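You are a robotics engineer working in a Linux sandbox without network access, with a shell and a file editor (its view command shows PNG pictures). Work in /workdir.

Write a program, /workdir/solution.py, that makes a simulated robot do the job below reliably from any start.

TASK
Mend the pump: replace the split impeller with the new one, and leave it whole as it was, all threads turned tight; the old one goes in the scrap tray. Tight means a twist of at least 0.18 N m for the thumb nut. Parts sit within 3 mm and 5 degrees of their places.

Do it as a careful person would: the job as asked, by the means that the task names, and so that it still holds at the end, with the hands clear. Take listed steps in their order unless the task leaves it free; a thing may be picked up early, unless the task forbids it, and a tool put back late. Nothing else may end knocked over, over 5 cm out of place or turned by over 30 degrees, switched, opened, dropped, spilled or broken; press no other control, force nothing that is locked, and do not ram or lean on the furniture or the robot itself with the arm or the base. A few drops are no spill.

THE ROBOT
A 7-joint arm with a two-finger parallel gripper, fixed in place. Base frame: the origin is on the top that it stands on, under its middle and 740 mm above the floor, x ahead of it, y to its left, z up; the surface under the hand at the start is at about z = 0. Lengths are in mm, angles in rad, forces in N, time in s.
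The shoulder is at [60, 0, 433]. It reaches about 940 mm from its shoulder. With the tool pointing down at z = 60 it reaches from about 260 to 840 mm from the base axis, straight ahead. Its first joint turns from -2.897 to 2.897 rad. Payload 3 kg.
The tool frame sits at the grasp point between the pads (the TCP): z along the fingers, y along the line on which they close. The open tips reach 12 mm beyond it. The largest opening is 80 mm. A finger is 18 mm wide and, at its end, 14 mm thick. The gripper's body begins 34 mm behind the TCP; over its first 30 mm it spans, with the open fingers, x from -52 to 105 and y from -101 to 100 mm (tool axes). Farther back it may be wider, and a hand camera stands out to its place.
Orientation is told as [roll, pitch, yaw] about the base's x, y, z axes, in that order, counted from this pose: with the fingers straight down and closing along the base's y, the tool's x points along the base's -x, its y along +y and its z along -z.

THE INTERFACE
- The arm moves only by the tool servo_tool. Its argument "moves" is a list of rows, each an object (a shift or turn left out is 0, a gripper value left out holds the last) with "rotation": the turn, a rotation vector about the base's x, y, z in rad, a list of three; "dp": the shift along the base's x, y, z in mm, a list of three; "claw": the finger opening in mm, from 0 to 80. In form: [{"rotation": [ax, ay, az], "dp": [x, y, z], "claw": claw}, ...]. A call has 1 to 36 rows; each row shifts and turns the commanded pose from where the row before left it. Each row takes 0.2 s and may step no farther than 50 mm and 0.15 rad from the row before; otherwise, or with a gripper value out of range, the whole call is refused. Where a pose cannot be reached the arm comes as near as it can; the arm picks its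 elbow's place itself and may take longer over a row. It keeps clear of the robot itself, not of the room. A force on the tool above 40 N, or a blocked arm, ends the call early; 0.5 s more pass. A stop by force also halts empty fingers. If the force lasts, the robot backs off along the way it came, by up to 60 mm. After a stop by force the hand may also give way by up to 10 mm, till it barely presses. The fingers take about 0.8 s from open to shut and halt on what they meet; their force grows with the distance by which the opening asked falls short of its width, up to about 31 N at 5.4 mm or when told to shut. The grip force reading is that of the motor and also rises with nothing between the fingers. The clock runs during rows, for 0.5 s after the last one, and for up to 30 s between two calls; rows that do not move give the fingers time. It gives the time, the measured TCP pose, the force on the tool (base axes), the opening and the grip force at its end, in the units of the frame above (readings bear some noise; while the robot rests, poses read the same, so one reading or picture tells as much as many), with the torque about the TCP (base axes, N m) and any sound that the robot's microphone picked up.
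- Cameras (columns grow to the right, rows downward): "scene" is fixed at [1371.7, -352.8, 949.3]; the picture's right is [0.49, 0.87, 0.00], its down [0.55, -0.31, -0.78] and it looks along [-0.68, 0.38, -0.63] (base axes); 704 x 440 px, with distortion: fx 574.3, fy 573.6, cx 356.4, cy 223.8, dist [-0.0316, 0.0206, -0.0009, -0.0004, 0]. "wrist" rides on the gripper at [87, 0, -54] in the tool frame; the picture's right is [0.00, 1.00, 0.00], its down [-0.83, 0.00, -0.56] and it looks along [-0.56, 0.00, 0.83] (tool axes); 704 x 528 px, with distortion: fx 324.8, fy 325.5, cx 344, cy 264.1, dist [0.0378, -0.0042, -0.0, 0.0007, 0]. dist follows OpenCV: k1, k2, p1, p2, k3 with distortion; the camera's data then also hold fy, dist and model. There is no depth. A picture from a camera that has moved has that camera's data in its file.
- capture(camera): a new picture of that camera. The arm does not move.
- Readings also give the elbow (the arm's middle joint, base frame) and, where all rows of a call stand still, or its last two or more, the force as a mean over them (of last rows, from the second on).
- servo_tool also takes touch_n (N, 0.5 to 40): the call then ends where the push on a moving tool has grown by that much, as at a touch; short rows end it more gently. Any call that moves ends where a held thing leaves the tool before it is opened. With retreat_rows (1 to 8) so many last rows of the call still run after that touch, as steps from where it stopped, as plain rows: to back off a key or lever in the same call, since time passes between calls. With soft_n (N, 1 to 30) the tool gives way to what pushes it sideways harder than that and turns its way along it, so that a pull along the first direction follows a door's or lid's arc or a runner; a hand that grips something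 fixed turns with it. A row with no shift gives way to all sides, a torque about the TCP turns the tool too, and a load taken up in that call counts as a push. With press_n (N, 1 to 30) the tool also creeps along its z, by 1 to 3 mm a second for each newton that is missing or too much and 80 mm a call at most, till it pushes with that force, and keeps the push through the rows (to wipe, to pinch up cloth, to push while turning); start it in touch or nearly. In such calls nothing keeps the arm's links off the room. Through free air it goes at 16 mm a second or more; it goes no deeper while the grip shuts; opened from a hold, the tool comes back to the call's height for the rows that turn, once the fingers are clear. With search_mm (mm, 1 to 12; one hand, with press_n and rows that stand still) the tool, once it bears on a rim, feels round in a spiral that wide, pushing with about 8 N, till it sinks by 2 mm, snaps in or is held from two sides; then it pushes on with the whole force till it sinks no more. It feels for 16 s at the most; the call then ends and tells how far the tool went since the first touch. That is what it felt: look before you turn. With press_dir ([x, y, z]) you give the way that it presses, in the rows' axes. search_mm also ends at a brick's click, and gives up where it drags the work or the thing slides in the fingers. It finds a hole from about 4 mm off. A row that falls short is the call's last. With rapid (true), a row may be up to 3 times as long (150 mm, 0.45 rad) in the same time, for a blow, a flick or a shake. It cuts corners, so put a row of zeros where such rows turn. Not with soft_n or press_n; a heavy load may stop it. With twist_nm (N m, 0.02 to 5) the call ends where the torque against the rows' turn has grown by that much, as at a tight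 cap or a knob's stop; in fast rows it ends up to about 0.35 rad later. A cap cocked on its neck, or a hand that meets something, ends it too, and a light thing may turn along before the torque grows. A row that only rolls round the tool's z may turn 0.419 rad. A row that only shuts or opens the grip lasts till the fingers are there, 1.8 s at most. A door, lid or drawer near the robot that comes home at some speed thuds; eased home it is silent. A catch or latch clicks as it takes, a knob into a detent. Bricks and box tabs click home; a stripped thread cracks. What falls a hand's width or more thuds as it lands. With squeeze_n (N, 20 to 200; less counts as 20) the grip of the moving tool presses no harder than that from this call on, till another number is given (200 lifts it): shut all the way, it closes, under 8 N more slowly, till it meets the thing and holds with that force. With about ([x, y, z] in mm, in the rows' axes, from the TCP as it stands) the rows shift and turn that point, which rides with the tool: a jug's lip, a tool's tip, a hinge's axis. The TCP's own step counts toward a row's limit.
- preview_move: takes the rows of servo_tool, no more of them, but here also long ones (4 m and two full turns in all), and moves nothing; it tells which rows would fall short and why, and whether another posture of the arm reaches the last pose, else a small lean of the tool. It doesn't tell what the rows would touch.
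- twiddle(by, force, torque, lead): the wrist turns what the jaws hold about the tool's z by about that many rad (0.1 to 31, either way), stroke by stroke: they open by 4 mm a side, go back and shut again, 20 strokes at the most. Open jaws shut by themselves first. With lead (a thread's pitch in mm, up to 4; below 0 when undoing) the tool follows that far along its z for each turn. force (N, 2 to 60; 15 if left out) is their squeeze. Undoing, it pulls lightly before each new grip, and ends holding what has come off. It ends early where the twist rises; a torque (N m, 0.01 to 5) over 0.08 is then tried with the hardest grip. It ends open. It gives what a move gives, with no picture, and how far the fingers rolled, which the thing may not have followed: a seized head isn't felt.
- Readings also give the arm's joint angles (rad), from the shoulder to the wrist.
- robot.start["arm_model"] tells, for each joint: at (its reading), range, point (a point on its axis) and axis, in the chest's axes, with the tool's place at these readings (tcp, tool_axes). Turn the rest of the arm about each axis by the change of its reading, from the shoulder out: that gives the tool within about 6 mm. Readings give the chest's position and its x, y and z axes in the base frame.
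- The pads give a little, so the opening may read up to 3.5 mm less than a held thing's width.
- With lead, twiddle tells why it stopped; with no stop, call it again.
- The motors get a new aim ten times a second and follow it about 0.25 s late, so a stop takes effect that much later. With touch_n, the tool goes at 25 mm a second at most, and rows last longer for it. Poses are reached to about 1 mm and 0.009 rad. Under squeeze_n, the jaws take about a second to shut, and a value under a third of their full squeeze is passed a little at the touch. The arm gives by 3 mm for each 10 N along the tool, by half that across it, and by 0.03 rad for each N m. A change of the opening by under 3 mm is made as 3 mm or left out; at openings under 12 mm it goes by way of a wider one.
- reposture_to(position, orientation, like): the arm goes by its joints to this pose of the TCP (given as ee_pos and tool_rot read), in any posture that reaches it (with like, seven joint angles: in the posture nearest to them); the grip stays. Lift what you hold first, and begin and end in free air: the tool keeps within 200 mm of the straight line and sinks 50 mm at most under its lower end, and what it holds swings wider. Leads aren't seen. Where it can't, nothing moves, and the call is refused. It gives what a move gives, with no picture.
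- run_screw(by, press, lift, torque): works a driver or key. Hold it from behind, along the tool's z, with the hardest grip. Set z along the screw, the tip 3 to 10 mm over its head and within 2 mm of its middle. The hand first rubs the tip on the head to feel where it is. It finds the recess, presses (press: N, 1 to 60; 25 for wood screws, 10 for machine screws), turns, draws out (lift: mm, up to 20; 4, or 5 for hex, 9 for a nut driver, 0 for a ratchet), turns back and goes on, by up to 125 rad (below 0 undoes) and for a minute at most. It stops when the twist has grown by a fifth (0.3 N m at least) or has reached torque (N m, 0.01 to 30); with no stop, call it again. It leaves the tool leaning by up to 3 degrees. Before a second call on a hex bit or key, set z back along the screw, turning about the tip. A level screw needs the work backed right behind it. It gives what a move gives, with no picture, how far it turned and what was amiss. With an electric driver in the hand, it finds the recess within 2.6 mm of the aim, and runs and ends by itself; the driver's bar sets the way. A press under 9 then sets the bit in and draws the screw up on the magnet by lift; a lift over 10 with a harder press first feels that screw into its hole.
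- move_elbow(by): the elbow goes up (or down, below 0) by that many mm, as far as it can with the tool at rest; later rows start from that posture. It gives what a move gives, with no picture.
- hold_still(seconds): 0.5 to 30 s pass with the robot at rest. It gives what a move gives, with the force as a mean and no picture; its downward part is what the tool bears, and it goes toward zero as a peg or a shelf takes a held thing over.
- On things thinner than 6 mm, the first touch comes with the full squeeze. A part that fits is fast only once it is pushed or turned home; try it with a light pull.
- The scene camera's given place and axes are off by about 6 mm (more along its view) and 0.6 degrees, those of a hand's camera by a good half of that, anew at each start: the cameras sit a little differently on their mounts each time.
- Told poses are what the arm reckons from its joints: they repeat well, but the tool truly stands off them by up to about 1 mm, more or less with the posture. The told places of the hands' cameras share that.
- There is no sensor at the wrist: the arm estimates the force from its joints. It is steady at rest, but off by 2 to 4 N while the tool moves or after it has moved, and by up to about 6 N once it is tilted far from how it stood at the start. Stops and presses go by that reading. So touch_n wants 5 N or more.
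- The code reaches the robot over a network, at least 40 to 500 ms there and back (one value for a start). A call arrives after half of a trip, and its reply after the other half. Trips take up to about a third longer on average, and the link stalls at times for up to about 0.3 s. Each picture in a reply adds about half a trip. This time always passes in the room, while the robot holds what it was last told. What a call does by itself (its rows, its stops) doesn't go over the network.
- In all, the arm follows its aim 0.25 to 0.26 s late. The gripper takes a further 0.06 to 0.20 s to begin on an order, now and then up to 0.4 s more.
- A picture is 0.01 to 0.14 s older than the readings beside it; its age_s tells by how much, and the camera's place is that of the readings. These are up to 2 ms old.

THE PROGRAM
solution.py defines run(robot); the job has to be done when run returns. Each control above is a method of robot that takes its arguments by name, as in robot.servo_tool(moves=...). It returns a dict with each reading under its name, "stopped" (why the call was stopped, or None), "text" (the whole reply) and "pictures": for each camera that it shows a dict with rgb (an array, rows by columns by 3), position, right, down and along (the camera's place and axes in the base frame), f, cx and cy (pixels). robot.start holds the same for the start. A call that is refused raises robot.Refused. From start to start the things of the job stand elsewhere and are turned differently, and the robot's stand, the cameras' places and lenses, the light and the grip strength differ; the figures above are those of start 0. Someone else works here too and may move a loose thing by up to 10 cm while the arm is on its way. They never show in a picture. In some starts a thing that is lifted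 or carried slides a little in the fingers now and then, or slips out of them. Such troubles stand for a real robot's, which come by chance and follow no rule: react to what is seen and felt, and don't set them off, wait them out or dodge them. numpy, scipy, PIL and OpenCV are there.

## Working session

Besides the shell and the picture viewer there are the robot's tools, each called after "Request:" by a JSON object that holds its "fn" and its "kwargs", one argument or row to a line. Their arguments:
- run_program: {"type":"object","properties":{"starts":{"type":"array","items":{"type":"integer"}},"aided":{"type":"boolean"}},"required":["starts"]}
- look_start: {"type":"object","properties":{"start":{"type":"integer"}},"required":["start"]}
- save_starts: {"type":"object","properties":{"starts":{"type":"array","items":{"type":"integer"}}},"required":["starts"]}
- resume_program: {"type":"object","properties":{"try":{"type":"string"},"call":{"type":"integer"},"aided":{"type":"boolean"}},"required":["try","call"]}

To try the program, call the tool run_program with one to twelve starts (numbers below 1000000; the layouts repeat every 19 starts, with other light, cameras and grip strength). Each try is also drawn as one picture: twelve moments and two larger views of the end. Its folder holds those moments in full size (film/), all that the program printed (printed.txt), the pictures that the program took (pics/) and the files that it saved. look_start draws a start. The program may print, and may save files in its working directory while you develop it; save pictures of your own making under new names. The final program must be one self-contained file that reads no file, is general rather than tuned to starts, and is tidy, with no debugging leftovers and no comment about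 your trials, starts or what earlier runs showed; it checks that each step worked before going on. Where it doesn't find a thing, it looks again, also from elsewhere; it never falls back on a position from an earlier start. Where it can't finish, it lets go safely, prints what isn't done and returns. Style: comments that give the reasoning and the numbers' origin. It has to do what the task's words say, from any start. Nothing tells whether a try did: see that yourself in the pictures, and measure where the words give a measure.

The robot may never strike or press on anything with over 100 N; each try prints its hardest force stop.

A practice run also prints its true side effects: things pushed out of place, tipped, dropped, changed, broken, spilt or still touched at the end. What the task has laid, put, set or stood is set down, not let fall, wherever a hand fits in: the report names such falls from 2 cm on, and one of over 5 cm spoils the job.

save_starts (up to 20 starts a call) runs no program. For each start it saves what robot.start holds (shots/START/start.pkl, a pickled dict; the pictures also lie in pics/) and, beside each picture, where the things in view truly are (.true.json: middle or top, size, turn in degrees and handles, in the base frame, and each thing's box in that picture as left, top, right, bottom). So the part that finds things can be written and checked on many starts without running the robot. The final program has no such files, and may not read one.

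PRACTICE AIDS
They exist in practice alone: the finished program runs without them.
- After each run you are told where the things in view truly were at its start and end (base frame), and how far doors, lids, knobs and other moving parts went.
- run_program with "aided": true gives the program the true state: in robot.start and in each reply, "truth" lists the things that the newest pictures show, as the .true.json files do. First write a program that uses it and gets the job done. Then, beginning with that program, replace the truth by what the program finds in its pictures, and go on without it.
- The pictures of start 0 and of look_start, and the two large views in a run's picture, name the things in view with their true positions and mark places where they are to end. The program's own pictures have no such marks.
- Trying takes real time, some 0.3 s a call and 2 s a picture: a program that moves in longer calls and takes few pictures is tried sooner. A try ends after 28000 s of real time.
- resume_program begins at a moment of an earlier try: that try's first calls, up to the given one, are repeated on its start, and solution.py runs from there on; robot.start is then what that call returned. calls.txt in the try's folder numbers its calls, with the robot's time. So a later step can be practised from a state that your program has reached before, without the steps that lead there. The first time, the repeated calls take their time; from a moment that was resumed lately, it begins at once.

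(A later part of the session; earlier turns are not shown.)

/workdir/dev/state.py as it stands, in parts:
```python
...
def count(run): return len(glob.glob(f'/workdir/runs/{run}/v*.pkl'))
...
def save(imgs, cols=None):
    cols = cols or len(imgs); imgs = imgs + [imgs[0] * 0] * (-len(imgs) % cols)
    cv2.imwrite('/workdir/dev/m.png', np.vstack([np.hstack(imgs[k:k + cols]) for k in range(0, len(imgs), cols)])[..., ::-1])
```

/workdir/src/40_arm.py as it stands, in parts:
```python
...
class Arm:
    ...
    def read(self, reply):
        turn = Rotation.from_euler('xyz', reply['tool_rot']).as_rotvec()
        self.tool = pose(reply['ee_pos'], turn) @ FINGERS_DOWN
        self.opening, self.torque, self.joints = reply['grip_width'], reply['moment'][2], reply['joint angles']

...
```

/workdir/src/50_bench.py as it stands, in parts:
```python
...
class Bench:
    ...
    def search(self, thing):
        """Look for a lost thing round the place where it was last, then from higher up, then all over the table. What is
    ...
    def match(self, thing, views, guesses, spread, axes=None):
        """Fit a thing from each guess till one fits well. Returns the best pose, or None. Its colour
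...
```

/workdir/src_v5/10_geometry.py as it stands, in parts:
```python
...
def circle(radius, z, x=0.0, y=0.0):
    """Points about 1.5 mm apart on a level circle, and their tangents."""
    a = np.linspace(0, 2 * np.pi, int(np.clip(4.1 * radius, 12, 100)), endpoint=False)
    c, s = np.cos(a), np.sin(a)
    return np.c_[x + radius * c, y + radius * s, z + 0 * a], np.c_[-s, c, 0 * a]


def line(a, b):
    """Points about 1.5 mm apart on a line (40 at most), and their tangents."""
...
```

Request:
{"fn": "run_program", "kwargs": {
  "starts": [1012,1013,1014,1015,1016,1017,1018,1019,1020,1021,1022,1023]
}}

```text
start 1012: the program ran to its end; ended at 722 s after 363 calls; force stops 0; side effects: none; picture: runs/040_start1012/film.png
truly, at the start (base frame, mm): new impeller middle [456.0, 304.0, 11.0], turned -102.0 degrees; pump chamber middle [362.0, 426.0, 83.0], turned 45.0 degrees; inlet cover middle [357.0, 421.0, 106.0], turned 45.0 degrees; thumb nut middle [357.0, 461.0, 118.0], turned 45.0 degrees; thumb nut middle [357.0, 381.0, 118.0], turned 45.0 degrees; scrap tray top [619.0, 549.0, 4.0], turned -124.0 degrees; purple cotton reel middle [661.0, 371.0, 28.0], turned 44.0 degrees; green cotton reel middle [463.0, 60.0, 28.0], turned 42.0 degrees; scrap tray middle [619.0, 549.0, 15.0], turned -124.0 degrees
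truly, at the end (base frame, mm): new impeller middle [357.0, 421.0, 84.0], turned -75.0 degrees; pump chamber middle [362.0, 425.0, 83.0], turned 44.0 degrees; inlet cover middle [357.0, 420.0, 106.0], turned 44.0 degrees; thumb nut middle [357.0, 461.0, 118.0], turned -35.0 degrees; thumb nut middle [357.0, 381.0, 118.0], turned -59.0 degrees; split impeller middle [609.0, 536.0, 15.0], turned 40.0 degrees; scrap tray top [619.0, 549.0, 4.0], turned -124.0 degrees; pump leaflet middle [139.0, 503.0, 133.0], turned 57.0 degrees; purple cotton reel middle [661.0, 371.0, 28.0], turned 44.0 degrees; scrap tray middle [619.0, 549.0, 15.0], turned -124.0 degrees
The pump is mended.

start 1013: the program ran to its end; ended at 739 s after 383 calls; force stops 0; side effects: none; picture: runs/040_start1013/film.png
truly, at the start (base frame, mm): new impeller middle [787.0, 40.0, 11.0], turned 151.0 degrees; pump chamber middle [557.0, 145.0, 83.0], turned 0.0 degrees; inlet cover middle [550.0, 145.0, 106.0], turned 0.0 degrees; thumb nut middle [578.0, 173.0, 118.0], turned 0.0 degrees; thumb nut middle [522.0, 116.0, 118.0], turned 0.0 degrees; scrap tray top [719.0, 212.0, 4.0], turned 110.0 degrees; green cotton reel middle [370.0, -185.0, 28.0], turned -3.0 degrees
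truly, at the end (base frame, mm): new impeller middle [550.0, 144.0, 84.0], turned -179.0 degrees; pump chamber middle [557.0, 145.0, 83.0], turned 0.0 degrees; inlet cover middle [550.0, 145.0, 106.0], turned 0.0 degrees; thumb nut middle [578.0, 173.0, 118.0], turned -162.0 degrees; thumb nut middle [522.0, 116.0, 118.0], turned -130.0 degrees; split impeller middle [718.0, 213.0, 15.0], turned 19.0 degrees; scrap tray top [719.0, 212.0, 4.0], turned 110.0 degrees; scrap tray middle [719.0, 212.0, 15.0], turned 110.0 degrees; pump leaflet middle [640.0, 438.0, 133.0], turned 5.0 degrees; purple cotton reel middle [730.0, -105.0, 28.0], turned -1.0 degrees
! set_down the arm did not get where it was sent (stopped in row 14: the held thing le
The pump is mended.

start 1014: the program ran to its end; ended at 773 s after 380 calls; force stops 0; side effects: none; picture: runs/040_start1014/film.png
truly, at the start (base frame, mm): new impeller middle [636.0, 106.0, 11.0], turned 77.0 degrees; pump chamber middle [507.0, 245.0, 83.0], turned 0.0 degrees; inlet cover middle [500.0, 245.0, 106.0], turned 0.0 degrees; thumb nut middle [528.0, 273.0, 118.0], turned 0.0 degrees; thumb nut middle [472.0, 217.0, 118.0], turned 0.0 degrees; scrap tray top [798.0, 188.0, 4.0], turned 29.0 degrees; pump leaflet middle [458.0, 515.0, 133.0], turned 5.0 degrees
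truly, at the end (base frame, mm): new impeller middle [500.0, 244.0, 84.0], turned 60.0 degrees; pump chamber middle [507.0, 245.0, 83.0], turned 1.0 degrees; inlet cover middle [500.0, 245.0, 106.0], turned 0.0 degrees; thumb nut middle [528.0, 273.0, 118.0], turned -123.0 degrees; thumb nut middle [472.0, 217.0, 118.0], turned -66.0 degrees; split impeller middle [797.0, 187.0, 15.0], turned -20.0 degrees; scrap tray top [798.0, 188.0, 4.0], turned 29.0 degrees; pump leaflet middle [458.0, 515.0, 133.0], turned 5.0 degrees; purple cotton reel middle [680.0, -5.0, 28.0], turned -1.0 degrees; scrap tray middle [798.0, 188.0, 15.0], turned 29.0 degrees
! carry the arm did not get where it was sent (stopped in row 10: the held thing le
The pump is mended.

start 1015: the program ran to its end; ended at 896 s after 406 calls; force stops 0; side effects: none; picture: runs/040_start1015/film.png
truly, at the start (base frame, mm): new impeller middle [482.0, 300.0, 11.0], turned 132.0 degrees; pump chamber middle [507.0, 195.0, 83.0], turned 0.0 degrees; inlet cover middle [500.0, 195.0, 106.0], turned 0.0 degrees; thumb nut middle [528.0, 223.0, 118.0], turned 0.0 degrees; thumb nut middle [472.0, 167.0, 118.0], turned 0.0 degrees; split impeller middle [500.0, 195.0, 84.0], turned 0.0 degrees; scrap tray top [683.0, 250.0, 4.0], turned -99.0 degrees; pump leaflet middle [429.0, 446.0, 133.0], turned 2.0 degrees; scrap tray middle [683.0, 250.0, 15.0], turned -99.0 degrees
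truly, at the end (base frame, mm): new impeller middle [500.0, 195.0, 84.0], turned 121.0 degrees; pump chamber middle [507.0, 195.0, 83.0], turned 0.0 degrees; inlet cover middle [500.0, 196.0, 106.0], turned 0.0 degrees; thumb nut middle [528.0, 223.0, 118.0], turned -102.0 degrees; thumb nut middle [472.0, 167.0, 118.0], turned 23.0 degrees; split impeller middle [683.0, 251.0, 15.0], turned 0.0 degrees; scrap tray top [683.0, 250.0, 4.0], turned -99.0 degrees; pump leaflet middle [429.0, 446.0, 133.0], turned 2.0 degrees; scrap tray middle [683.0, 250.0, 15.0], turned -99.0 degrees; purple cotton reel middle [680.0, -55.0, 28.0], turned -1.0 degrees
! carry the arm did not get where it was sent (stopped in row 4: the held thing lef
The pump is mended.

start 1016: the program ran to its end; ended at 856 s after 364 calls; force stops 0; side effects: none; picture: runs/040_start1016/film.png
truly, at the start (base frame, mm): new impeller middle [426.0, 78.0, 11.0], turned 46.0 degrees; pump chamber middle [457.0, 195.0, 83.0], turned 0.0 degrees; inlet cover middle [450.0, 195.0, 106.0], turned 0.0 degrees; thumb nut middle [478.0, 223.0, 118.0], turned 0.0 degrees; thumb nut middle [422.0, 167.0, 118.0], turned 0.0 degrees; scrap tray top [598.0, 120.0, 4.0], turned 91.0 degrees; green cotton reel middle [270.0, -135.0, 28.0], turned -3.0 degrees; purple cotton reel middle [630.0, -55.0, 28.0], turned -1.0 degrees; scrap tray middle [598.0, 120.0, 15.0], turned 91.0 degrees
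truly, at the end (base frame, mm): new impeller middle [450.0, 195.0, 84.0], turned 59.0 degrees; pump chamber middle [457.0, 195.0, 83.0], turned 0.0 degrees; inlet cover middle [450.0, 195.0, 106.0], turned 0.0 degrees; thumb nut middle [478.0, 223.0, 118.0], turned -65.0 degrees; thumb nut middle [422.0, 167.0, 118.0], turned -118.0 degrees; split impeller middle [596.0, 120.0, 15.0], turned -20.0 degrees; scrap tray top [598.0, 120.0, 4.0], turned 91.0 degrees; pump leaflet middle [419.0, 457.0, 133.0], turned -10.0 degrees; scrap tray middle [598.0, 120.0, 15.0], turned 91.0 degrees; purple cotton reel middle [630.0, -55.0, 28.0], turned -1.0 degrees
The pump is mended.

start 1017: the program ran to its end; ended at 884 s after 373 calls; force stops 0; side effects: none; picture: runs/040_start1017/film.png
truly, at the start (base frame, mm): new impeller middle [513.0, 268.0, 11.0], turned -40.0 degrees; pump chamber middle [507.0, 145.0, 83.0], turned 0.0 degrees; inlet cover middle [500.0, 145.0, 106.0], turned 0.0 degrees; thumb nut middle [528.0, 173.0, 118.0], turned 0.0 degrees; thumb nut middle [472.0, 117.0, 118.0], turned 0.0 degrees; scrap tray top [770.0, 21.0, 4.0], turned 162.0 degrees; pump leaflet middle [502.0, 430.0, 133.0], turned -3.0 degrees
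truly, at the end (base frame, mm): new impeller middle [500.0, 145.0, 84.0], turned -60.0 degrees; pump chamber middle [506.0, 144.0, 83.0], turned 0.0 degrees; inlet cover middle [500.0, 145.0, 106.0], turned 0.0 degrees; thumb nut middle [528.0, 173.0, 118.0], turned -87.0 degrees; thumb nut middle [472.0, 117.0, 118.0], turned -54.0 degrees; split impeller middle [769.0, 22.0, 15.0], turned -20.0 degrees; scrap tray top [770.0, 21.0, 4.0], turned 162.0 degrees; pump leaflet middle [502.0, 430.0, 133.0], turned -3.0 degrees; purple cotton reel middle [680.0, -105.0, 28.0], turned -1.0 degrees; scrap tray middle [770.0, 21.0, 15.0], turned 162.0 degrees
The pump is mended.

start 1018: the program ran to its end; ended at 841 s after 372 calls; force stops 0; side effects: none; picture: runs/040_start1018/film.png
truly, at the start (base frame, mm): new impeller middle [571.0, 55.0, 11.0], turned 77.0 degrees; pump chamber middle [457.0, 145.0, 83.0], turned 0.0 degrees; inlet cover middle [450.0, 145.0, 106.0], turned 0.0 degrees; thumb nut middle [478.0, 173.0, 118.0], turned 0.0 degrees; thumb nut middle [422.0, 117.0, 118.0], turned 0.0 degrees; scrap tray top [614.0, 205.0, 4.0], turned -59.0 degrees; pump leaflet middle [446.0, 460.0, 133.0], turned 1.0 degrees
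truly, at the end (base frame, mm): new impeller middle [450.0, 145.0, 84.0], turned 120.0 degrees; pump chamber middle [457.0, 145.0, 83.0], turned 0.0 degrees; inlet cover middle [451.0, 145.0, 106.0], turned 0.0 degrees; thumb nut middle [478.0, 173.0, 118.0], turned -117.0 degrees; thumb nut middle [422.0, 117.0, 118.0], turned -67.0 degrees; split impeller middle [614.0, 206.0, 15.0], turned 20.0 degrees; scrap tray top [614.0, 205.0, 4.0], turned -59.0 degrees; scrap tray middle [614.0, 205.0, 15.0], turned -59.0 degrees; pump leaflet middle [446.0, 460.0, 133.0], turned 1.0 degrees; purple cotton reel middle [630.0, -105.0, 28.0], turned -1.0 degrees
The pump is mended.

start 1019: the program ran to its end; ended at 746 s after 380 calls; force stops 0; side effects: none; picture: runs/040_start1019/film.png
truly, at the start (base frame, mm): new impeller middle [516.0, 199.0, 11.0], turned -76.0 degrees; pump chamber middle [457.0, 95.0, 83.0], turned 0.0 degrees; inlet cover middle [450.0, 95.0, 106.0], turned 0.0 degrees; thumb nut middle [478.0, 123.0, 118.0], turned 0.0 degrees; thumb nut middle [422.0, 67.0, 118.0], turned 0.0 degrees; scrap tray top [700.0, 155.0, 4.0], turned 0.0 degrees; pump leaflet middle [373.0, 379.0, 133.0], turned 9.0 degrees; scrap tray middle [700.0, 155.0, 15.0], turned 0.0 degrees
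truly, at the end (base frame, mm): new impeller middle [450.0, 95.0, 84.0], turned -121.0 degrees; pump chamber middle [458.0, 95.0, 83.0], turned 0.0 degrees; inlet cover middle [451.0, 94.0, 106.0], turned 0.0 degrees; thumb nut middle [478.0, 123.0, 118.0], turned -100.0 degrees; thumb nut middle [422.0, 67.0, 118.0], turned -74.0 degrees; split impeller middle [699.0, 154.0, 15.0], turned 0.0 degrees; scrap tray top [700.0, 155.0, 4.0], turned 0.0 degrees; pump leaflet middle [373.0, 379.0, 133.0], turned 9.0 degrees; scrap tray middle [700.0, 155.0, 15.0], turned 0.0 degrees; purple cotton reel middle [630.0, -155.0, 28.0], turned -1.0 degrees
The pump is mended.

start 1020: the program ran to its end; ended at 733 s after 366 calls; force stops 0; side effects: none; picture: runs/040_start1020/film.png
truly, at the start (base frame, mm): new impeller middle [444.0, 456.0, 11.0], turned 76.0 degrees; pump chamber middle [362.0, 355.0, 83.0], turned 45.0 degrees; inlet cover middle [357.0, 350.0, 106.0], turned 45.0 degrees; thumb nut middle [357.0, 390.0, 118.0], turned 45.0 degrees; thumb nut middle [357.0, 310.0, 118.0], turned 45.0 degrees; scrap tray top [491.0, 569.0, 4.0], turned 45.0 degrees; purple cotton reel middle [661.0, 301.0, 28.0], turned 44.0 degrees; green cotton reel middle [463.0, -11.0, 28.0], turned 42.0 degrees
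truly, at the end (base frame, mm): new impeller middle [357.0, 350.0, 84.0], turned 104.0 degrees; pump chamber middle [362.0, 355.0, 83.0], turned 45.0 degrees; inlet cover middle [357.0, 350.0, 106.0], turned 45.0 degrees; thumb nut middle [357.0, 390.0, 118.0], turned -101.0 degrees; thumb nut middle [357.0, 310.0, 118.0], turned -36.0 degrees; split impeller middle [490.0, 569.0, 15.0], turned 40.0 degrees; scrap tray top [491.0, 569.0, 4.0], turned 45.0 degrees; pump leaflet middle [186.0, 610.0, 133.0], turned 48.0 degrees; scrap tray middle [491.0, 569.0, 15.0], turned 45.0 degrees; purple cotton reel middle [661.0, 301.0, 28.0], turned 44.0 degrees
The pump is mended.

start 1021: the program ran to its end; ended at 719 s after 368 calls; force stops 0; side effects: none; picture: runs/040_start1021/film.png
truly, at the start (base frame, mm): new impeller middle [621.0, 107.0, 11.0], turned -60.0 degrees; pump chamber middle [507.0, 145.0, 83.0], turned 0.0 degrees; inlet cover middle [500.0, 145.0, 106.0], turned 0.0 degrees; thumb nut middle [528.0, 173.0, 118.0], turned 0.0 degrees; thumb nut middle [472.0, 117.0, 118.0], turned 0.0 degrees; split impeller middle [500.0, 145.0, 84.0], turned 0.0 degrees; scrap tray top [683.0, -16.0, 4.0], turned -178.0 degrees; pump leaflet middle [566.0, 320.0, 133.0], turned -1.0 degrees
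truly, at the end (base frame, mm): new impeller middle [500.0, 145.0, 84.0], turned -120.0 degrees; pump chamber middle [507.0, 146.0, 83.0], turned 0.0 degrees; inlet cover middle [500.0, 145.0, 106.0], turned 0.0 degrees; thumb nut middle [528.0, 173.0, 118.0], turned -103.0 degrees; thumb nut middle [472.0, 117.0, 118.0], turned -157.0 degrees; split impeller middle [682.0, -16.0, 15.0], turned 120.0 degrees; scrap tray top [683.0, -16.0, 4.0], turned -178.0 degrees; pump leaflet middle [566.0, 320.0, 133.0], turned -1.0 degrees; scrap tray middle [683.0, -16.0, 15.0], turned -178.0 degrees; purple cotton reel middle [680.0, -105.0, 28.0], turned -1.0 degrees
The pump is mended.

start 1022: the program ran to its end; ended at 792 s after 366 calls; force stops 0; side effects: none; picture: runs/040_start1022/film.png
truly, at the start (base frame, mm): new impeller middle [493.0, 154.0, 11.0], turned 120.0 degrees; pump chamber middle [357.0, 145.0, 83.0], turned 0.0 degrees; inlet cover middle [350.0, 145.0, 106.0], turned 0.0 degrees; thumb nut middle [378.0, 173.0, 118.0], turned 0.0 degrees; thumb nut middle [322.0, 117.0, 118.0], turned 0.0 degrees; scrap tray top [489.0, 12.0, 4.0], turned 146.0 degrees; purple cotton reel middle [530.0, -105.0, 28.0], turned -1.0 degrees; scrap tray middle [489.0, 12.0, 15.0], turned 146.0 degrees; green cotton reel middle [170.0, -185.0, 28.0], turned -3.0 degrees
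truly, at the end (base frame, mm): new impeller middle [350.0, 145.0, 84.0], turned 120.0 degrees; pump chamber middle [357.0, 145.0, 83.0], turned 0.0 degrees; inlet cover middle [350.0, 145.0, 106.0], turned 0.0 degrees; thumb nut middle [378.0, 173.0, 118.0], turned -66.0 degrees; thumb nut middle [322.0, 117.0, 118.0], turned -128.0 degrees; split impeller middle [489.0, 12.0, 15.0], turned -60.0 degrees; scrap tray top [489.0, 12.0, 4.0], turned 146.0 degrees; pump leaflet middle [427.0, 392.0, 133.0], turned -12.0 degrees; scrap tray middle [489.0, 12.0, 15.0], turned 146.0 degrees; purple cotton reel middle [530.0, -105.0, 28.0], turned -1.0 degrees
The pump is mended.

start 1023: the program ran to its end; ended at 892 s after 363 calls; force stops 0; side effects: none; picture: runs/040_start1023/film.png
truly, at the start (base frame, mm): new impeller middle [655.0, 200.0, 11.0], turned -121.0 degrees; pump chamber middle [557.0, 95.0, 83.0], turned 0.0 degrees; inlet cover middle [550.0, 95.0, 106.0], turned 0.0 degrees; thumb nut middle [578.0, 123.0, 118.0], turned 0.0 degrees; thumb nut middle [522.0, 66.0, 118.0], turned 0.0 degrees; split impeller middle [550.0, 95.0, 84.0], turned 0.0 degrees; scrap tray top [800.0, 155.0, 4.0], turned 0.0 degrees; purple cotton reel middle [730.0, -155.0, 28.0], turned -1.0 degrees; green cotton reel middle [370.0, -235.0, 28.0], turned -3.0 degrees
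truly, at the end (base frame, mm): new impeller middle [550.0, 95.0, 84.0], turned -121.0 degrees; pump chamber middle [557.0, 95.0, 83.0], turned 0.0 degrees; inlet cover middle [550.0, 95.0, 106.0], turned 0.0 degrees; thumb nut middle [578.0, 123.0, 118.0], turned -105.0 degrees; thumb nut middle [522.0, 66.0, 118.0], turned -133.0 degrees; split impeller middle [798.0, 153.0, 15.0], turned 0.0 degrees; scrap tray top [800.0, 155.0, 4.0], turned 0.0 degrees; pump leaflet middle [621.0, 400.0, 133.0], turned -2.0 degrees; scrap tray middle [800.0, 155.0, 15.0], turned 0.0 degrees; purple cotton reel middle [730.0, -155.0, 28.0], turned -1.0 degrees
The pump is mended.
```

```bash
cd /workdir; for s in 1013 1014 1015; do echo == $s; n=$(grep -n TROUBLE runs/040_start$s/log.txt | head -1 | cut -d: -f1); awk -v n=$n 'NR>n-12 && NR<n+90' runs/040_start$s/log.txt | grep -v "^ *>\|~fit\|LOOK\|match\|preview" | sed 's/^ *//' | cut -c1-140 | head -14; done; cat > dev/torq.py <<'E'
import re,sys,glob
import numpy as np
for f in sorted(glob.glob(f'/workdir/runs/{sys.argv[1]}*/log.txt')):
    out=[]; on=False
    for l in open(f):
        if re.match(r' *tighten\(', l): on=True; T=[]; idle=None
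        if on:
            m=re.search(r' Mz (-?[\d.]+)', l)
            if m and 'hold_still' in l: idle=float(m.group(1))
            elif m and idle is not None and re.match(r' *>\d+  1 \[ *-?0\. +-?0\. +-?0\. *\]', l) and ' w 2' in l: T.append(float(m.group(1))-idle)
            if 'check_home' in l: on=False; out.append(f'n={len(T)} last8 {np.mean(T[-8:]):.2f} last4 {np.mean(T[-4:]):.2f}')
    print(f.split('/')[-2], out, 'repost', open(f).read().count('reposture'))
E
python3 dev/torq.py 040
```

```text
== 1013
IN HAND [-1.8  0.3 20.7] change [-1.1  0.5  0.3] [-0.1  0.   0. ]
is_clear(.) -> True
set_down(inlet cover, .) call 114 t 270.8
choose_goal(.) -> [455.   5.   0.] yaw -80.0 tilt 0.0
!! TROUBLE the arm did not get where it was sent (stopped in row 14: the held thing left the tool; the commanded pose is now the measured on
back_off(inlet cover) call 115 t 274.9
search(inlet cover) call 117 t 279.6
SPOT inlet cover views 4 fallen True -> True [457.8   4.8   0.1] yaw -84.3 tilt 0.0 cpu 9.7
take_off(inlet cover) call 125 t 296.6
take_off(pump chamber) call 125 t 296.6
pick(pump chamber, ()) call 125 t 296.6
reach(pump chamber, .) call 125 t 296.6
choose_grasp(pump chamber) -> [ 0.  0. 22.] yaw -135.0 tilt 180.0 w 52
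park(pump chamber) call 136 t 325.6
== 1014
stroke(thumb nut) -> 6.11
stroke(thumb nut) -> 6.62
park(thumb nut) call 96 t 260.2
choose_goal(.) -> [335. 245.   0.] yaw -160.0 tilt 0.0
carry(thumb nut, [335. 245.   0.] yaw -160.0 tilt 0.0, 70) call 96 t 260.2
!! TROUBLE the arm did not get where it was sent (stopped in row 10: the held thing left the tool; the commanded pose is now the measured on
back_off(thumb nut) call 97 t 263.3
search(thumb nut) call 99 t 265.6
SPOT thumb nut views 4 fallen True -> True [374.7 236.3   0.1] yaw -116.2 tilt 0.0 cpu 4.0
take_off(thumb nut) call 107 t 283.7
take_off(inlet cover) call 107 t 283.7
pick(inlet cover, ()) call 107 t 283.7
reach(inlet cover, .) call 107 t 283.7
choose_grasp(inlet cover) -> [ 0.  0. 20.] yaw -165.0 tilt 180.0 w 26.5
== 1015
screw_on(thumb nut) call 310 t 690.1
swing(thumb nut) -> (-0.82,2.39)
offer(thumb nut, [-28.3 -28.3 102. ] yaw -110.9 tilt 0.0) call 310 t 690.1
carry(thumb nut, [471.7 166.4 102.5] yaw -111.0 tilt 0.0, 24.50) call 310 t 690.1
!! TROUBLE the arm did not get where it was sent (stopped in row 4: the held thing left the tool; the commanded pose is now the measured one
back_off(thumb nut) call 311 t 692.1
search(thumb nut) call 313 t 697.2
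SPOT thumb nut views 4 fallen True -> True [335.  195.3   0. ] yaw -118.4 tilt 0.0 cpu 3.9
put_on(thumb nut) call 321 t 717.2
pick(thumb nut, ()) call 321 t 717.2
reach(thumb nut, .) call 321 t 717.2
choose_grasp(thumb nut) -> [ 0.   0.  29.5] yaw -120.0 tilt 180.0 w 26
screw_on(thumb nut) call 332 t 737.4
swing(thumb nut) -> (-0.82,2.39)
040_start1012 ['n=26 last8 0.42 last4 0.42', 'n=26 last8 0.34 last4 0.34'] repost 0
040_start1013 ['n=26 last8 0.40 last4 0.42', 'n=26 last8 0.33 last4 0.29'] repost 0
040_start1014 ['n=26 last8 0.45 last4 0.52', 'n=26 last8 0.24 last4 0.21'] repost 1
040_start1015 ['n=26 last8 0.37 last4 0.33', 'n=26 last8 0.28 last4 0.31'] repost 2
040_start1016 ['n=26 last8 0.36 last4 0.34', 'n=26 last8 0.33 last4 0.27'] repost 1
040_start1017 ['n=26 last8 0.30 last4 0.32', 'n=26 last8 0.28 last4 0.25'] repost 1
040_start1018 ['n=27 last8 0.22 last4 0.28', 'n=26 last8 0.39 last4 0.36'] repost 2
040_start1019 ['n=26 last8 0.34 last4 0.31', 'n=26 last8 0.45 last4 0.46'] repost 1
040_start1020 ['n=26 last8 0.31 last4 0.34', 'n=26 last8 0.31 last4 0.24'] repost 1
040_start1021 ['n=26 last8 0.40 last4 0.40', 'n=26 last8 0.22 last4 0.25'] repost 0
040_start1022 ['n=26 last8 0.39 last4 0.43', 'n=26 last8 0.31 last4 0.32'] repost 1
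040_start1023 ['n=26 last8 0.25 last4 0.22', 'n=26 last8 0.38 last4 0.30'] repost 0
```

View /workdir/runs/040_start1015/film.png

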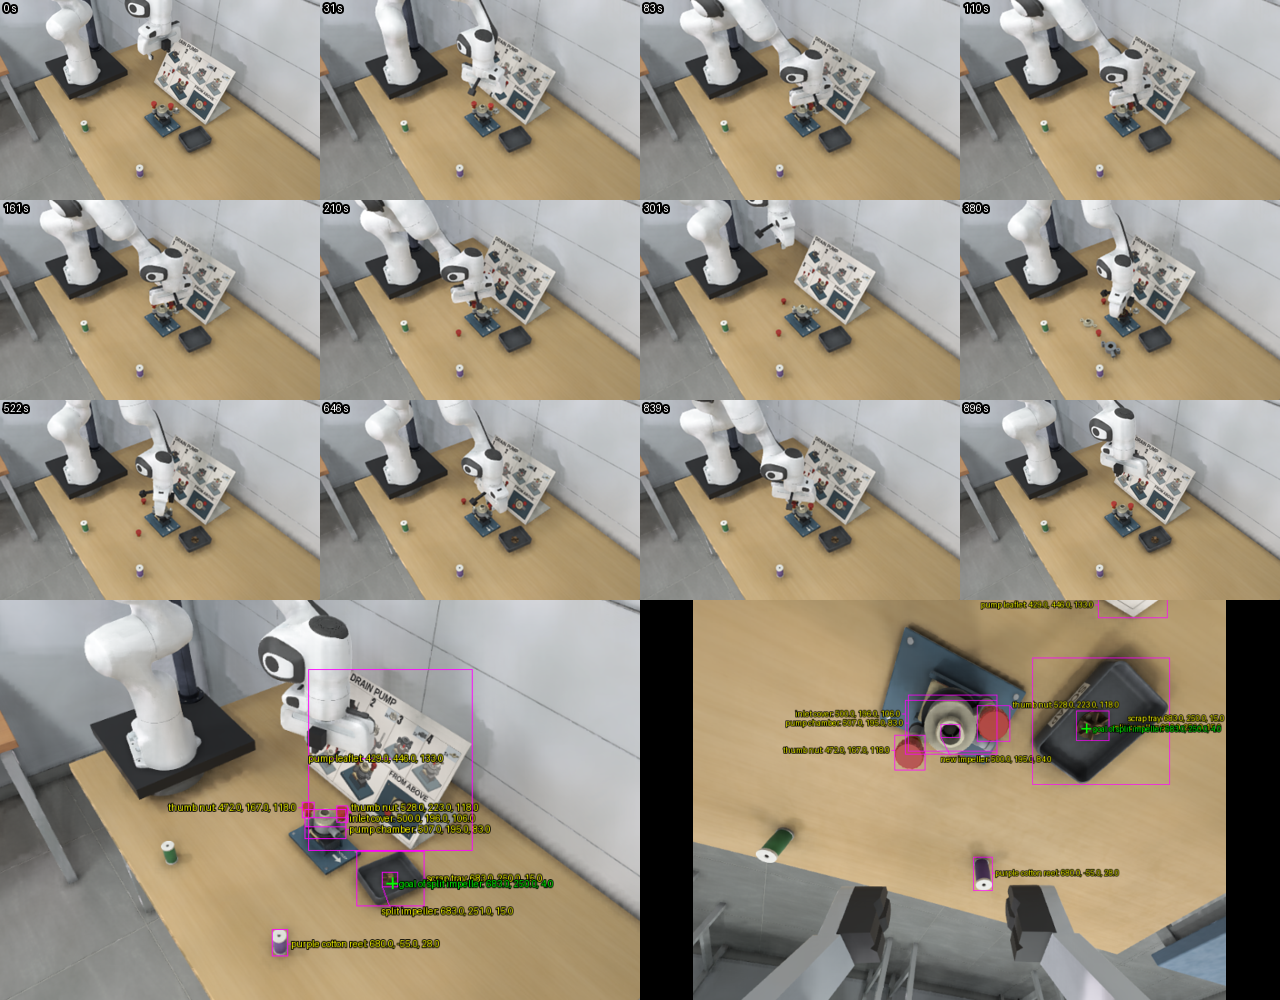

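```bash
cd /workdir; cat > dev/torq2.py <<'E'
import re,sys,glob
import numpy as np, matplotlib; matplotlib.use('Agg'); import matplotlib.pyplot as plt
fs=sorted(f for p in sys.argv[1:] for f in glob.glob(f'/workdir/runs/{p}*/log.txt'))
fig,ax=plt.subplots(4,6,figsize=(15,8),sharey=True); ax=ax.ravel(); k=0
for f in fs:
    on=False
    for l in open(f):
        if re.match(r' *tighten\(', l): on=True; T=[]; idle=None; S=[]
        if on:
            m=re.search(r' Mz (-?[\d.]+)', l)
            if m and 'hold_still' in l: idle=float(m.group(1))
            elif m and idle is not None and ' w 2' in l:
                if re.match(r' *>\d+  1 ', l): T.append(float(m.group(1))-idle)
                else: S.append((len(T), float(m.group(1))-idle))
            if 'check_home' in l and k<24:
                on=False; ax[k].plot(T,'.-'); ax[k].plot([a-0.5 for a,b in S],[b for a,b in S],'rx'); ax[k].axhline(.18,c='g'); ax[k].axhline(0,c='k'); ax[k].set_title(f.split('/')[-2][4:]+f' idle {idle}',fontsize=9); k+=1
plt.tight_layout(); plt.savefig('/workdir/dev/m.png',dpi=80)
E
python3 dev/torq2.py 040
```

```text
Traceback (most recent call last):
  File "/workdir/dev/torq2.py", line 2, in <module>
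    import numpy as np, matplotlib; matplotlib.use('Agg'); import matplotlib.pyplot as plt
    ^^^^^^^^^^^^^^^^^^^^^^^^^^^^^^
ModuleNotFoundError: No module named 'matplotlib'
```

View /workdir/dev/m.png

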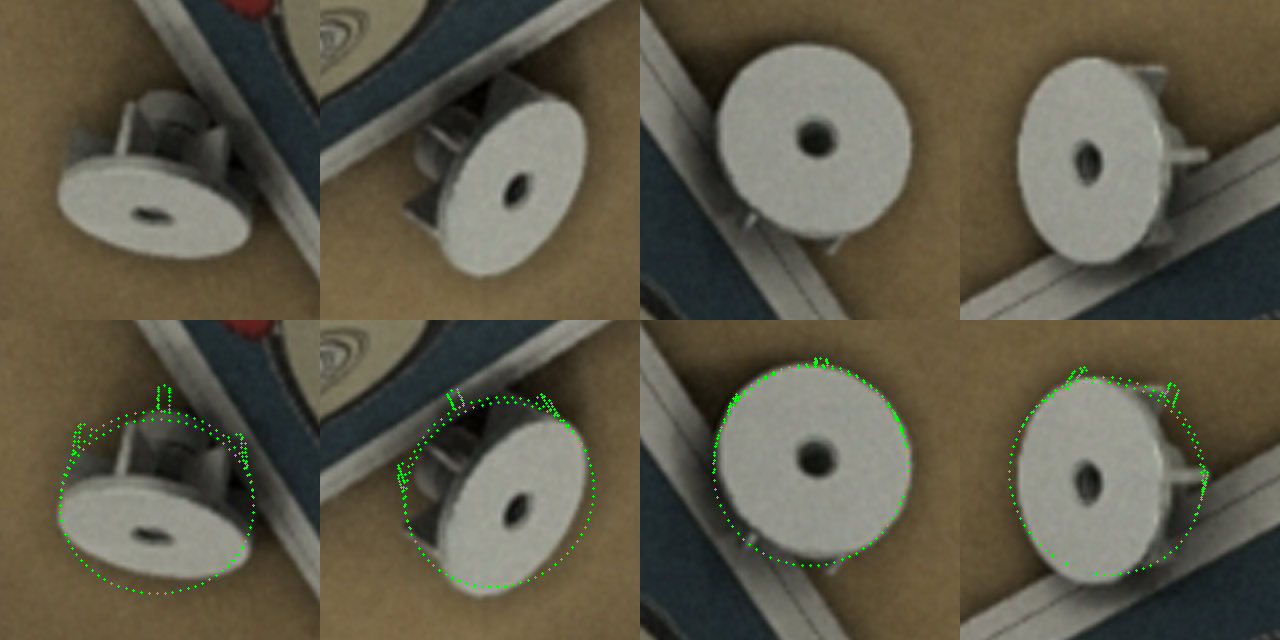

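```bash
cd /workdir; cat > dev/torq2.py <<'E'
import re,sys,glob,cv2
import numpy as np
fs=sorted(f for p in sys.argv[1:] for f in glob.glob(f'/workdir/runs/{p}*/log.txt'))
tiles=[]; ALL=[]
for f in fs:
    on=False
    for l in open(f):
        if re.match(r' *tighten\(', l): on=True; T=[]; idle=None; S=[]
        if on:
            m=re.search(r' Mz (-?[\d.]+)', l)
            if m and 'hold_still' in l: idle=float(m.group(1))
            elif m and idle is not None and ' w 2' in l:
                if re.match(r' *>\d+  1 ', l): T.append(float(m.group(1))-idle)
                else: S.append((len(T), float(m.group(1))-idle))
            if 'check_home' in l:
                on=False; im=np.full((190,220,3),255,np.uint8); xy=lambda a,b:(int(10+a*6),int(145-b*190))
                cv2.line(im,xy(0,0),xy(34,0),(0,0,0)); cv2.line(im,xy(0,.18),xy(34,.18),(0,160,0))
                cv2.polylines(im,[np.array([xy(a,b) for a,b in enumerate(T)])],False,(200,0,0))
                for a,b in S: cv2.circle(im,xy(a-.5,b),2,(0,0,255),-1)
                cv2.putText(im,f.split('/')[-2][9:]+f' idle {idle}',(3,12),0,.4,(0,0,0)); cv2.rectangle(im,(0,0),(219,189),(128,)*3); tiles.append(im); ALL.append(T[:26])
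tiles=tiles[:24]; tiles+=[tiles[0]*0]*(-len(tiles)%6)
cv2.imwrite('/workdir/dev/m.png',np.vstack([np.hstack(tiles[k:k+6]) for k in range(0,len(tiles),6)]))
A=np.array([a for a in ALL if len(a)==26]); np.set_printoptions(precision=2,suppress=True,linewidth=200); print(A.mean(0)); print(A.std(0)); print(np.sort(A[:,-8:].mean(1)-A[:,:8].mean(1)))
E
python3 dev/torq2.py 040
```

```text
[-0.03 -0.    0.03  0.01  0.01  0.02  0.01  0.02  0.01  0.01  0.02  0.01  0.    0.03  0.07  0.14  0.17  0.23  0.31  0.35  0.4   0.31  0.34  0.35  0.29  0.35]
[0.08 0.09 0.1  0.13 0.07 0.09 0.09 0.13 0.1  0.1  0.09 0.1  0.1  0.1  0.1  0.13 0.09 0.13 0.15 0.13 0.15 0.12 0.11 0.13 0.16 0.13]
[0.24 0.25 0.25 0.28 0.28 0.28 0.28 0.3  0.3  0.31 0.32 0.32 0.34 0.34 0.35 0.35 0.35 0.36 0.37 0.37 0.39 0.39 0.39 0.42]
```

View /workdir/dev/m.png

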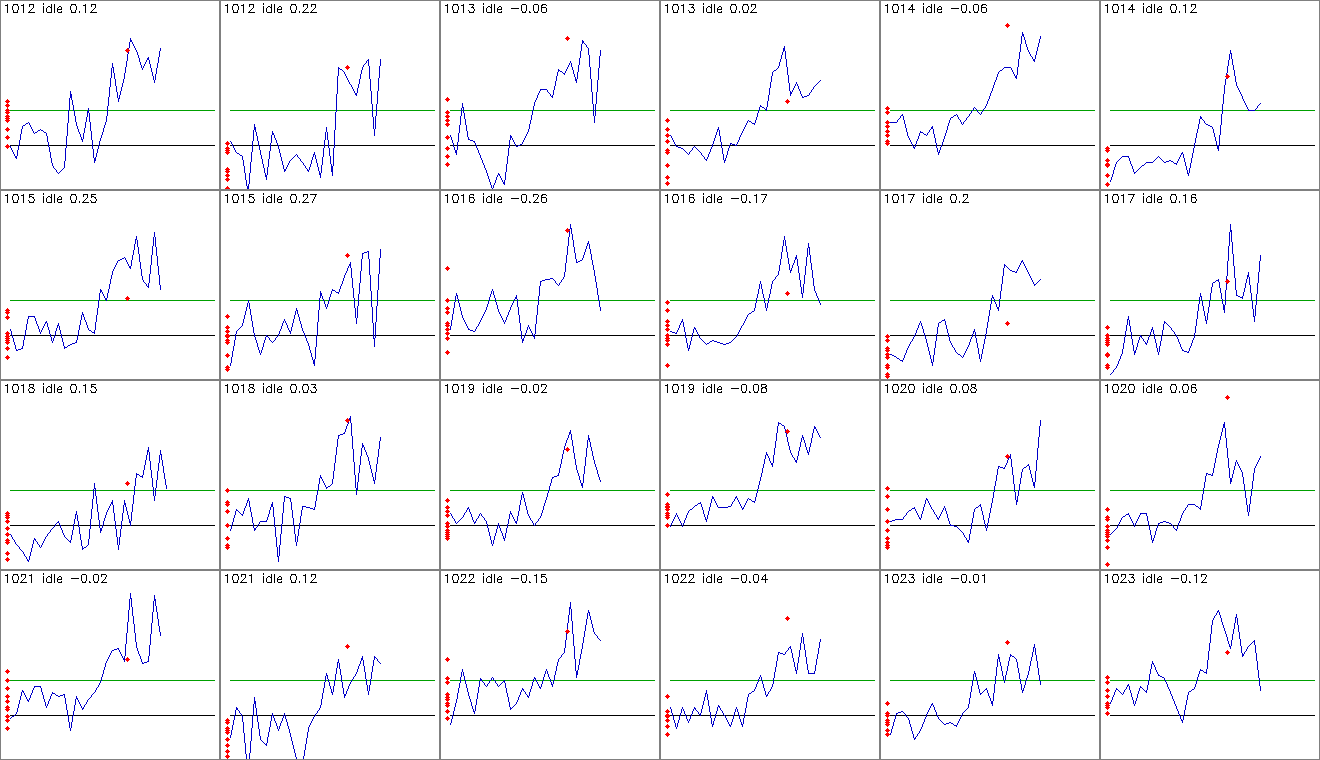

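```bash
cd /workdir; cat build.sh; grep -h "## heard" runs/040*/log.txt | sed 's/.*## heard/heard/' | sort | uniq -c; awk 'length>120{print FILENAME":"FNR": "length}' src/[1-8]*.py; python3 -m pyflakes solution.py 2>&1 | head
```

```text
#!/bin/sh
cd /workdir
if [ "$1" = final ]; then cat src/[1-8]*.py > solution.py; else cat src/*.py > solution.py; fi
python3 -m py_compile solution.py && wc -l solution.py; rm -rf __pycache__; date
      1 heard: thud ## stopped in row 10: the held thing left the tool; the commanded pose is now the measured one
src/30_vision.py:7: 124
src/30_vision.py:175: 123
src/30_vision.py:184: 121
src/30_vision.py:294: 122
src/30_vision.py:297: 124
src/30_vision.py:298: 123
src/50_bench.py:40: 121
src/50_bench.py:58: 121
src/50_bench.py:243: 121
src/50_bench.py:288: 123
src/50_bench.py:299: 125
src/50_bench.py:312: 121
src/50_bench.py:324: 124
src/50_bench.py:339: 122
src/50_bench.py:341: 128
src/50_bench.py:375: 125
src/50_bench.py:380: 122
src/60_job.py:23: 122
src/60_job.py:159: 125
src/60_job.py:187: 126
python3.13: No module named pyflakes
```

```bash
cd /workdir; awk 'length>120{print FILENAME":"FNR": "$0}' src/[1-8]*.py
```

```text
src/30_vision.py:7: TONE = np.float32([[1, -1, 0], [0, -1, 1], [1 / 3] * 3]).T  # from the logs of red, green and blue to a colour as told above
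src/30_vision.py:175:         spots = spots[(area > 150) & (area < 1500) & (np.linalg.norm(spots, axis=1) < 1000)]  # a nut shows 400 to 700 mm^2
src/30_vision.py:184: PLAN = np.stack(np.meshgrid(*2 * [np.arange(-950, 951, CELL)], 0.0), -1)[:, :, 0]  # the table, as far as the arm reaches
src/30_vision.py:294:     """Where in `area` a thing may be, if it has about one of the poses `lies` but for a shift: (score, pose), best first.
src/30_vision.py:297:     tells nothing. Blobs of its size are picked on the plan, and tried with its outline in the views that show them best."""
src/30_vision.py:298:     evidence = {view: np.maximum(view.likeness(thing.colour), 0.7 * (1 - view.likeness(WOOD)) * ~view.silhouette(known, 3))
src/50_bench.py:40:     def __init__(self, name, shape, colour, period, seat, entry, head, foot, ear=None, ways=range(0, 360, 30), rocks=55):
src/50_bench.py:58:         """Whether the hand can shut there without meeting the rest of the part, and gets 3.5 mm of it under the pads."""
src/50_bench.py:243:         self.top &= ~ndimage.binary_dilation(footprint(others[others[:, 2] > 20]), iterations=2)  # no part can lie there
src/50_bench.py:288:                 T, found, _ = fit(thing.shape, T, spread, views, known, (8, 6, 4, 3, 2, 1.5), pose(apply(T, thing.middle)))
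src/50_bench.py:299:             finds += rated((score, shifted(lie, apply(T, thing.middle) - apply(lie, thing.middle)), (4, 4, 4, 0.2, 0.2, 0.2))
src/50_bench.py:312:         """Look for a lost thing round the place where it was last, then from higher up, then all over the table. What is
src/50_bench.py:324:                     if gap(other.pose, self.arm.tool) < 200 and not self.is_on_pump(other) and not self.sight(other, views):
src/50_bench.py:339:                 T, found, _ = max((fit(thing.shape, T @ upright(yaw=spin * DEG), spread, views, others, (3, 2, 1.5), axes)
src/50_bench.py:341:             if found > best[0] and (found > 0.7 or thing is self.held or colour_match(thing.shape.at(T), views, others) > 0.03):
src/50_bench.py:375:         may have slid along them, spun, or swung about the line between them. Under 3 degrees of swing is the fit's error."""
src/50_bench.py:380:         guesses = [tool @ pose(shift, (0, swing, 0)) @ self.in_hand @ upright(yaw=spin) for shift, swing, spin in changes]
src/60_job.py:23:         room = min(clearance(tool, width + spare, points[::20]), 12) if within_reach(tool) else -100  # a quick test first
src/60_job.py:159:                     and self.room_at(push[0], opening, apply(part.pose, part.skin), spare=0) > 0 and arm.can_reach(push[0])):
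src/60_job.py:187:             if arm.feel(part.pose @ grasp, stride=4) > 3 or not self.sight(part, [self.look()]) or gap(before, part.pose) > 4:
```

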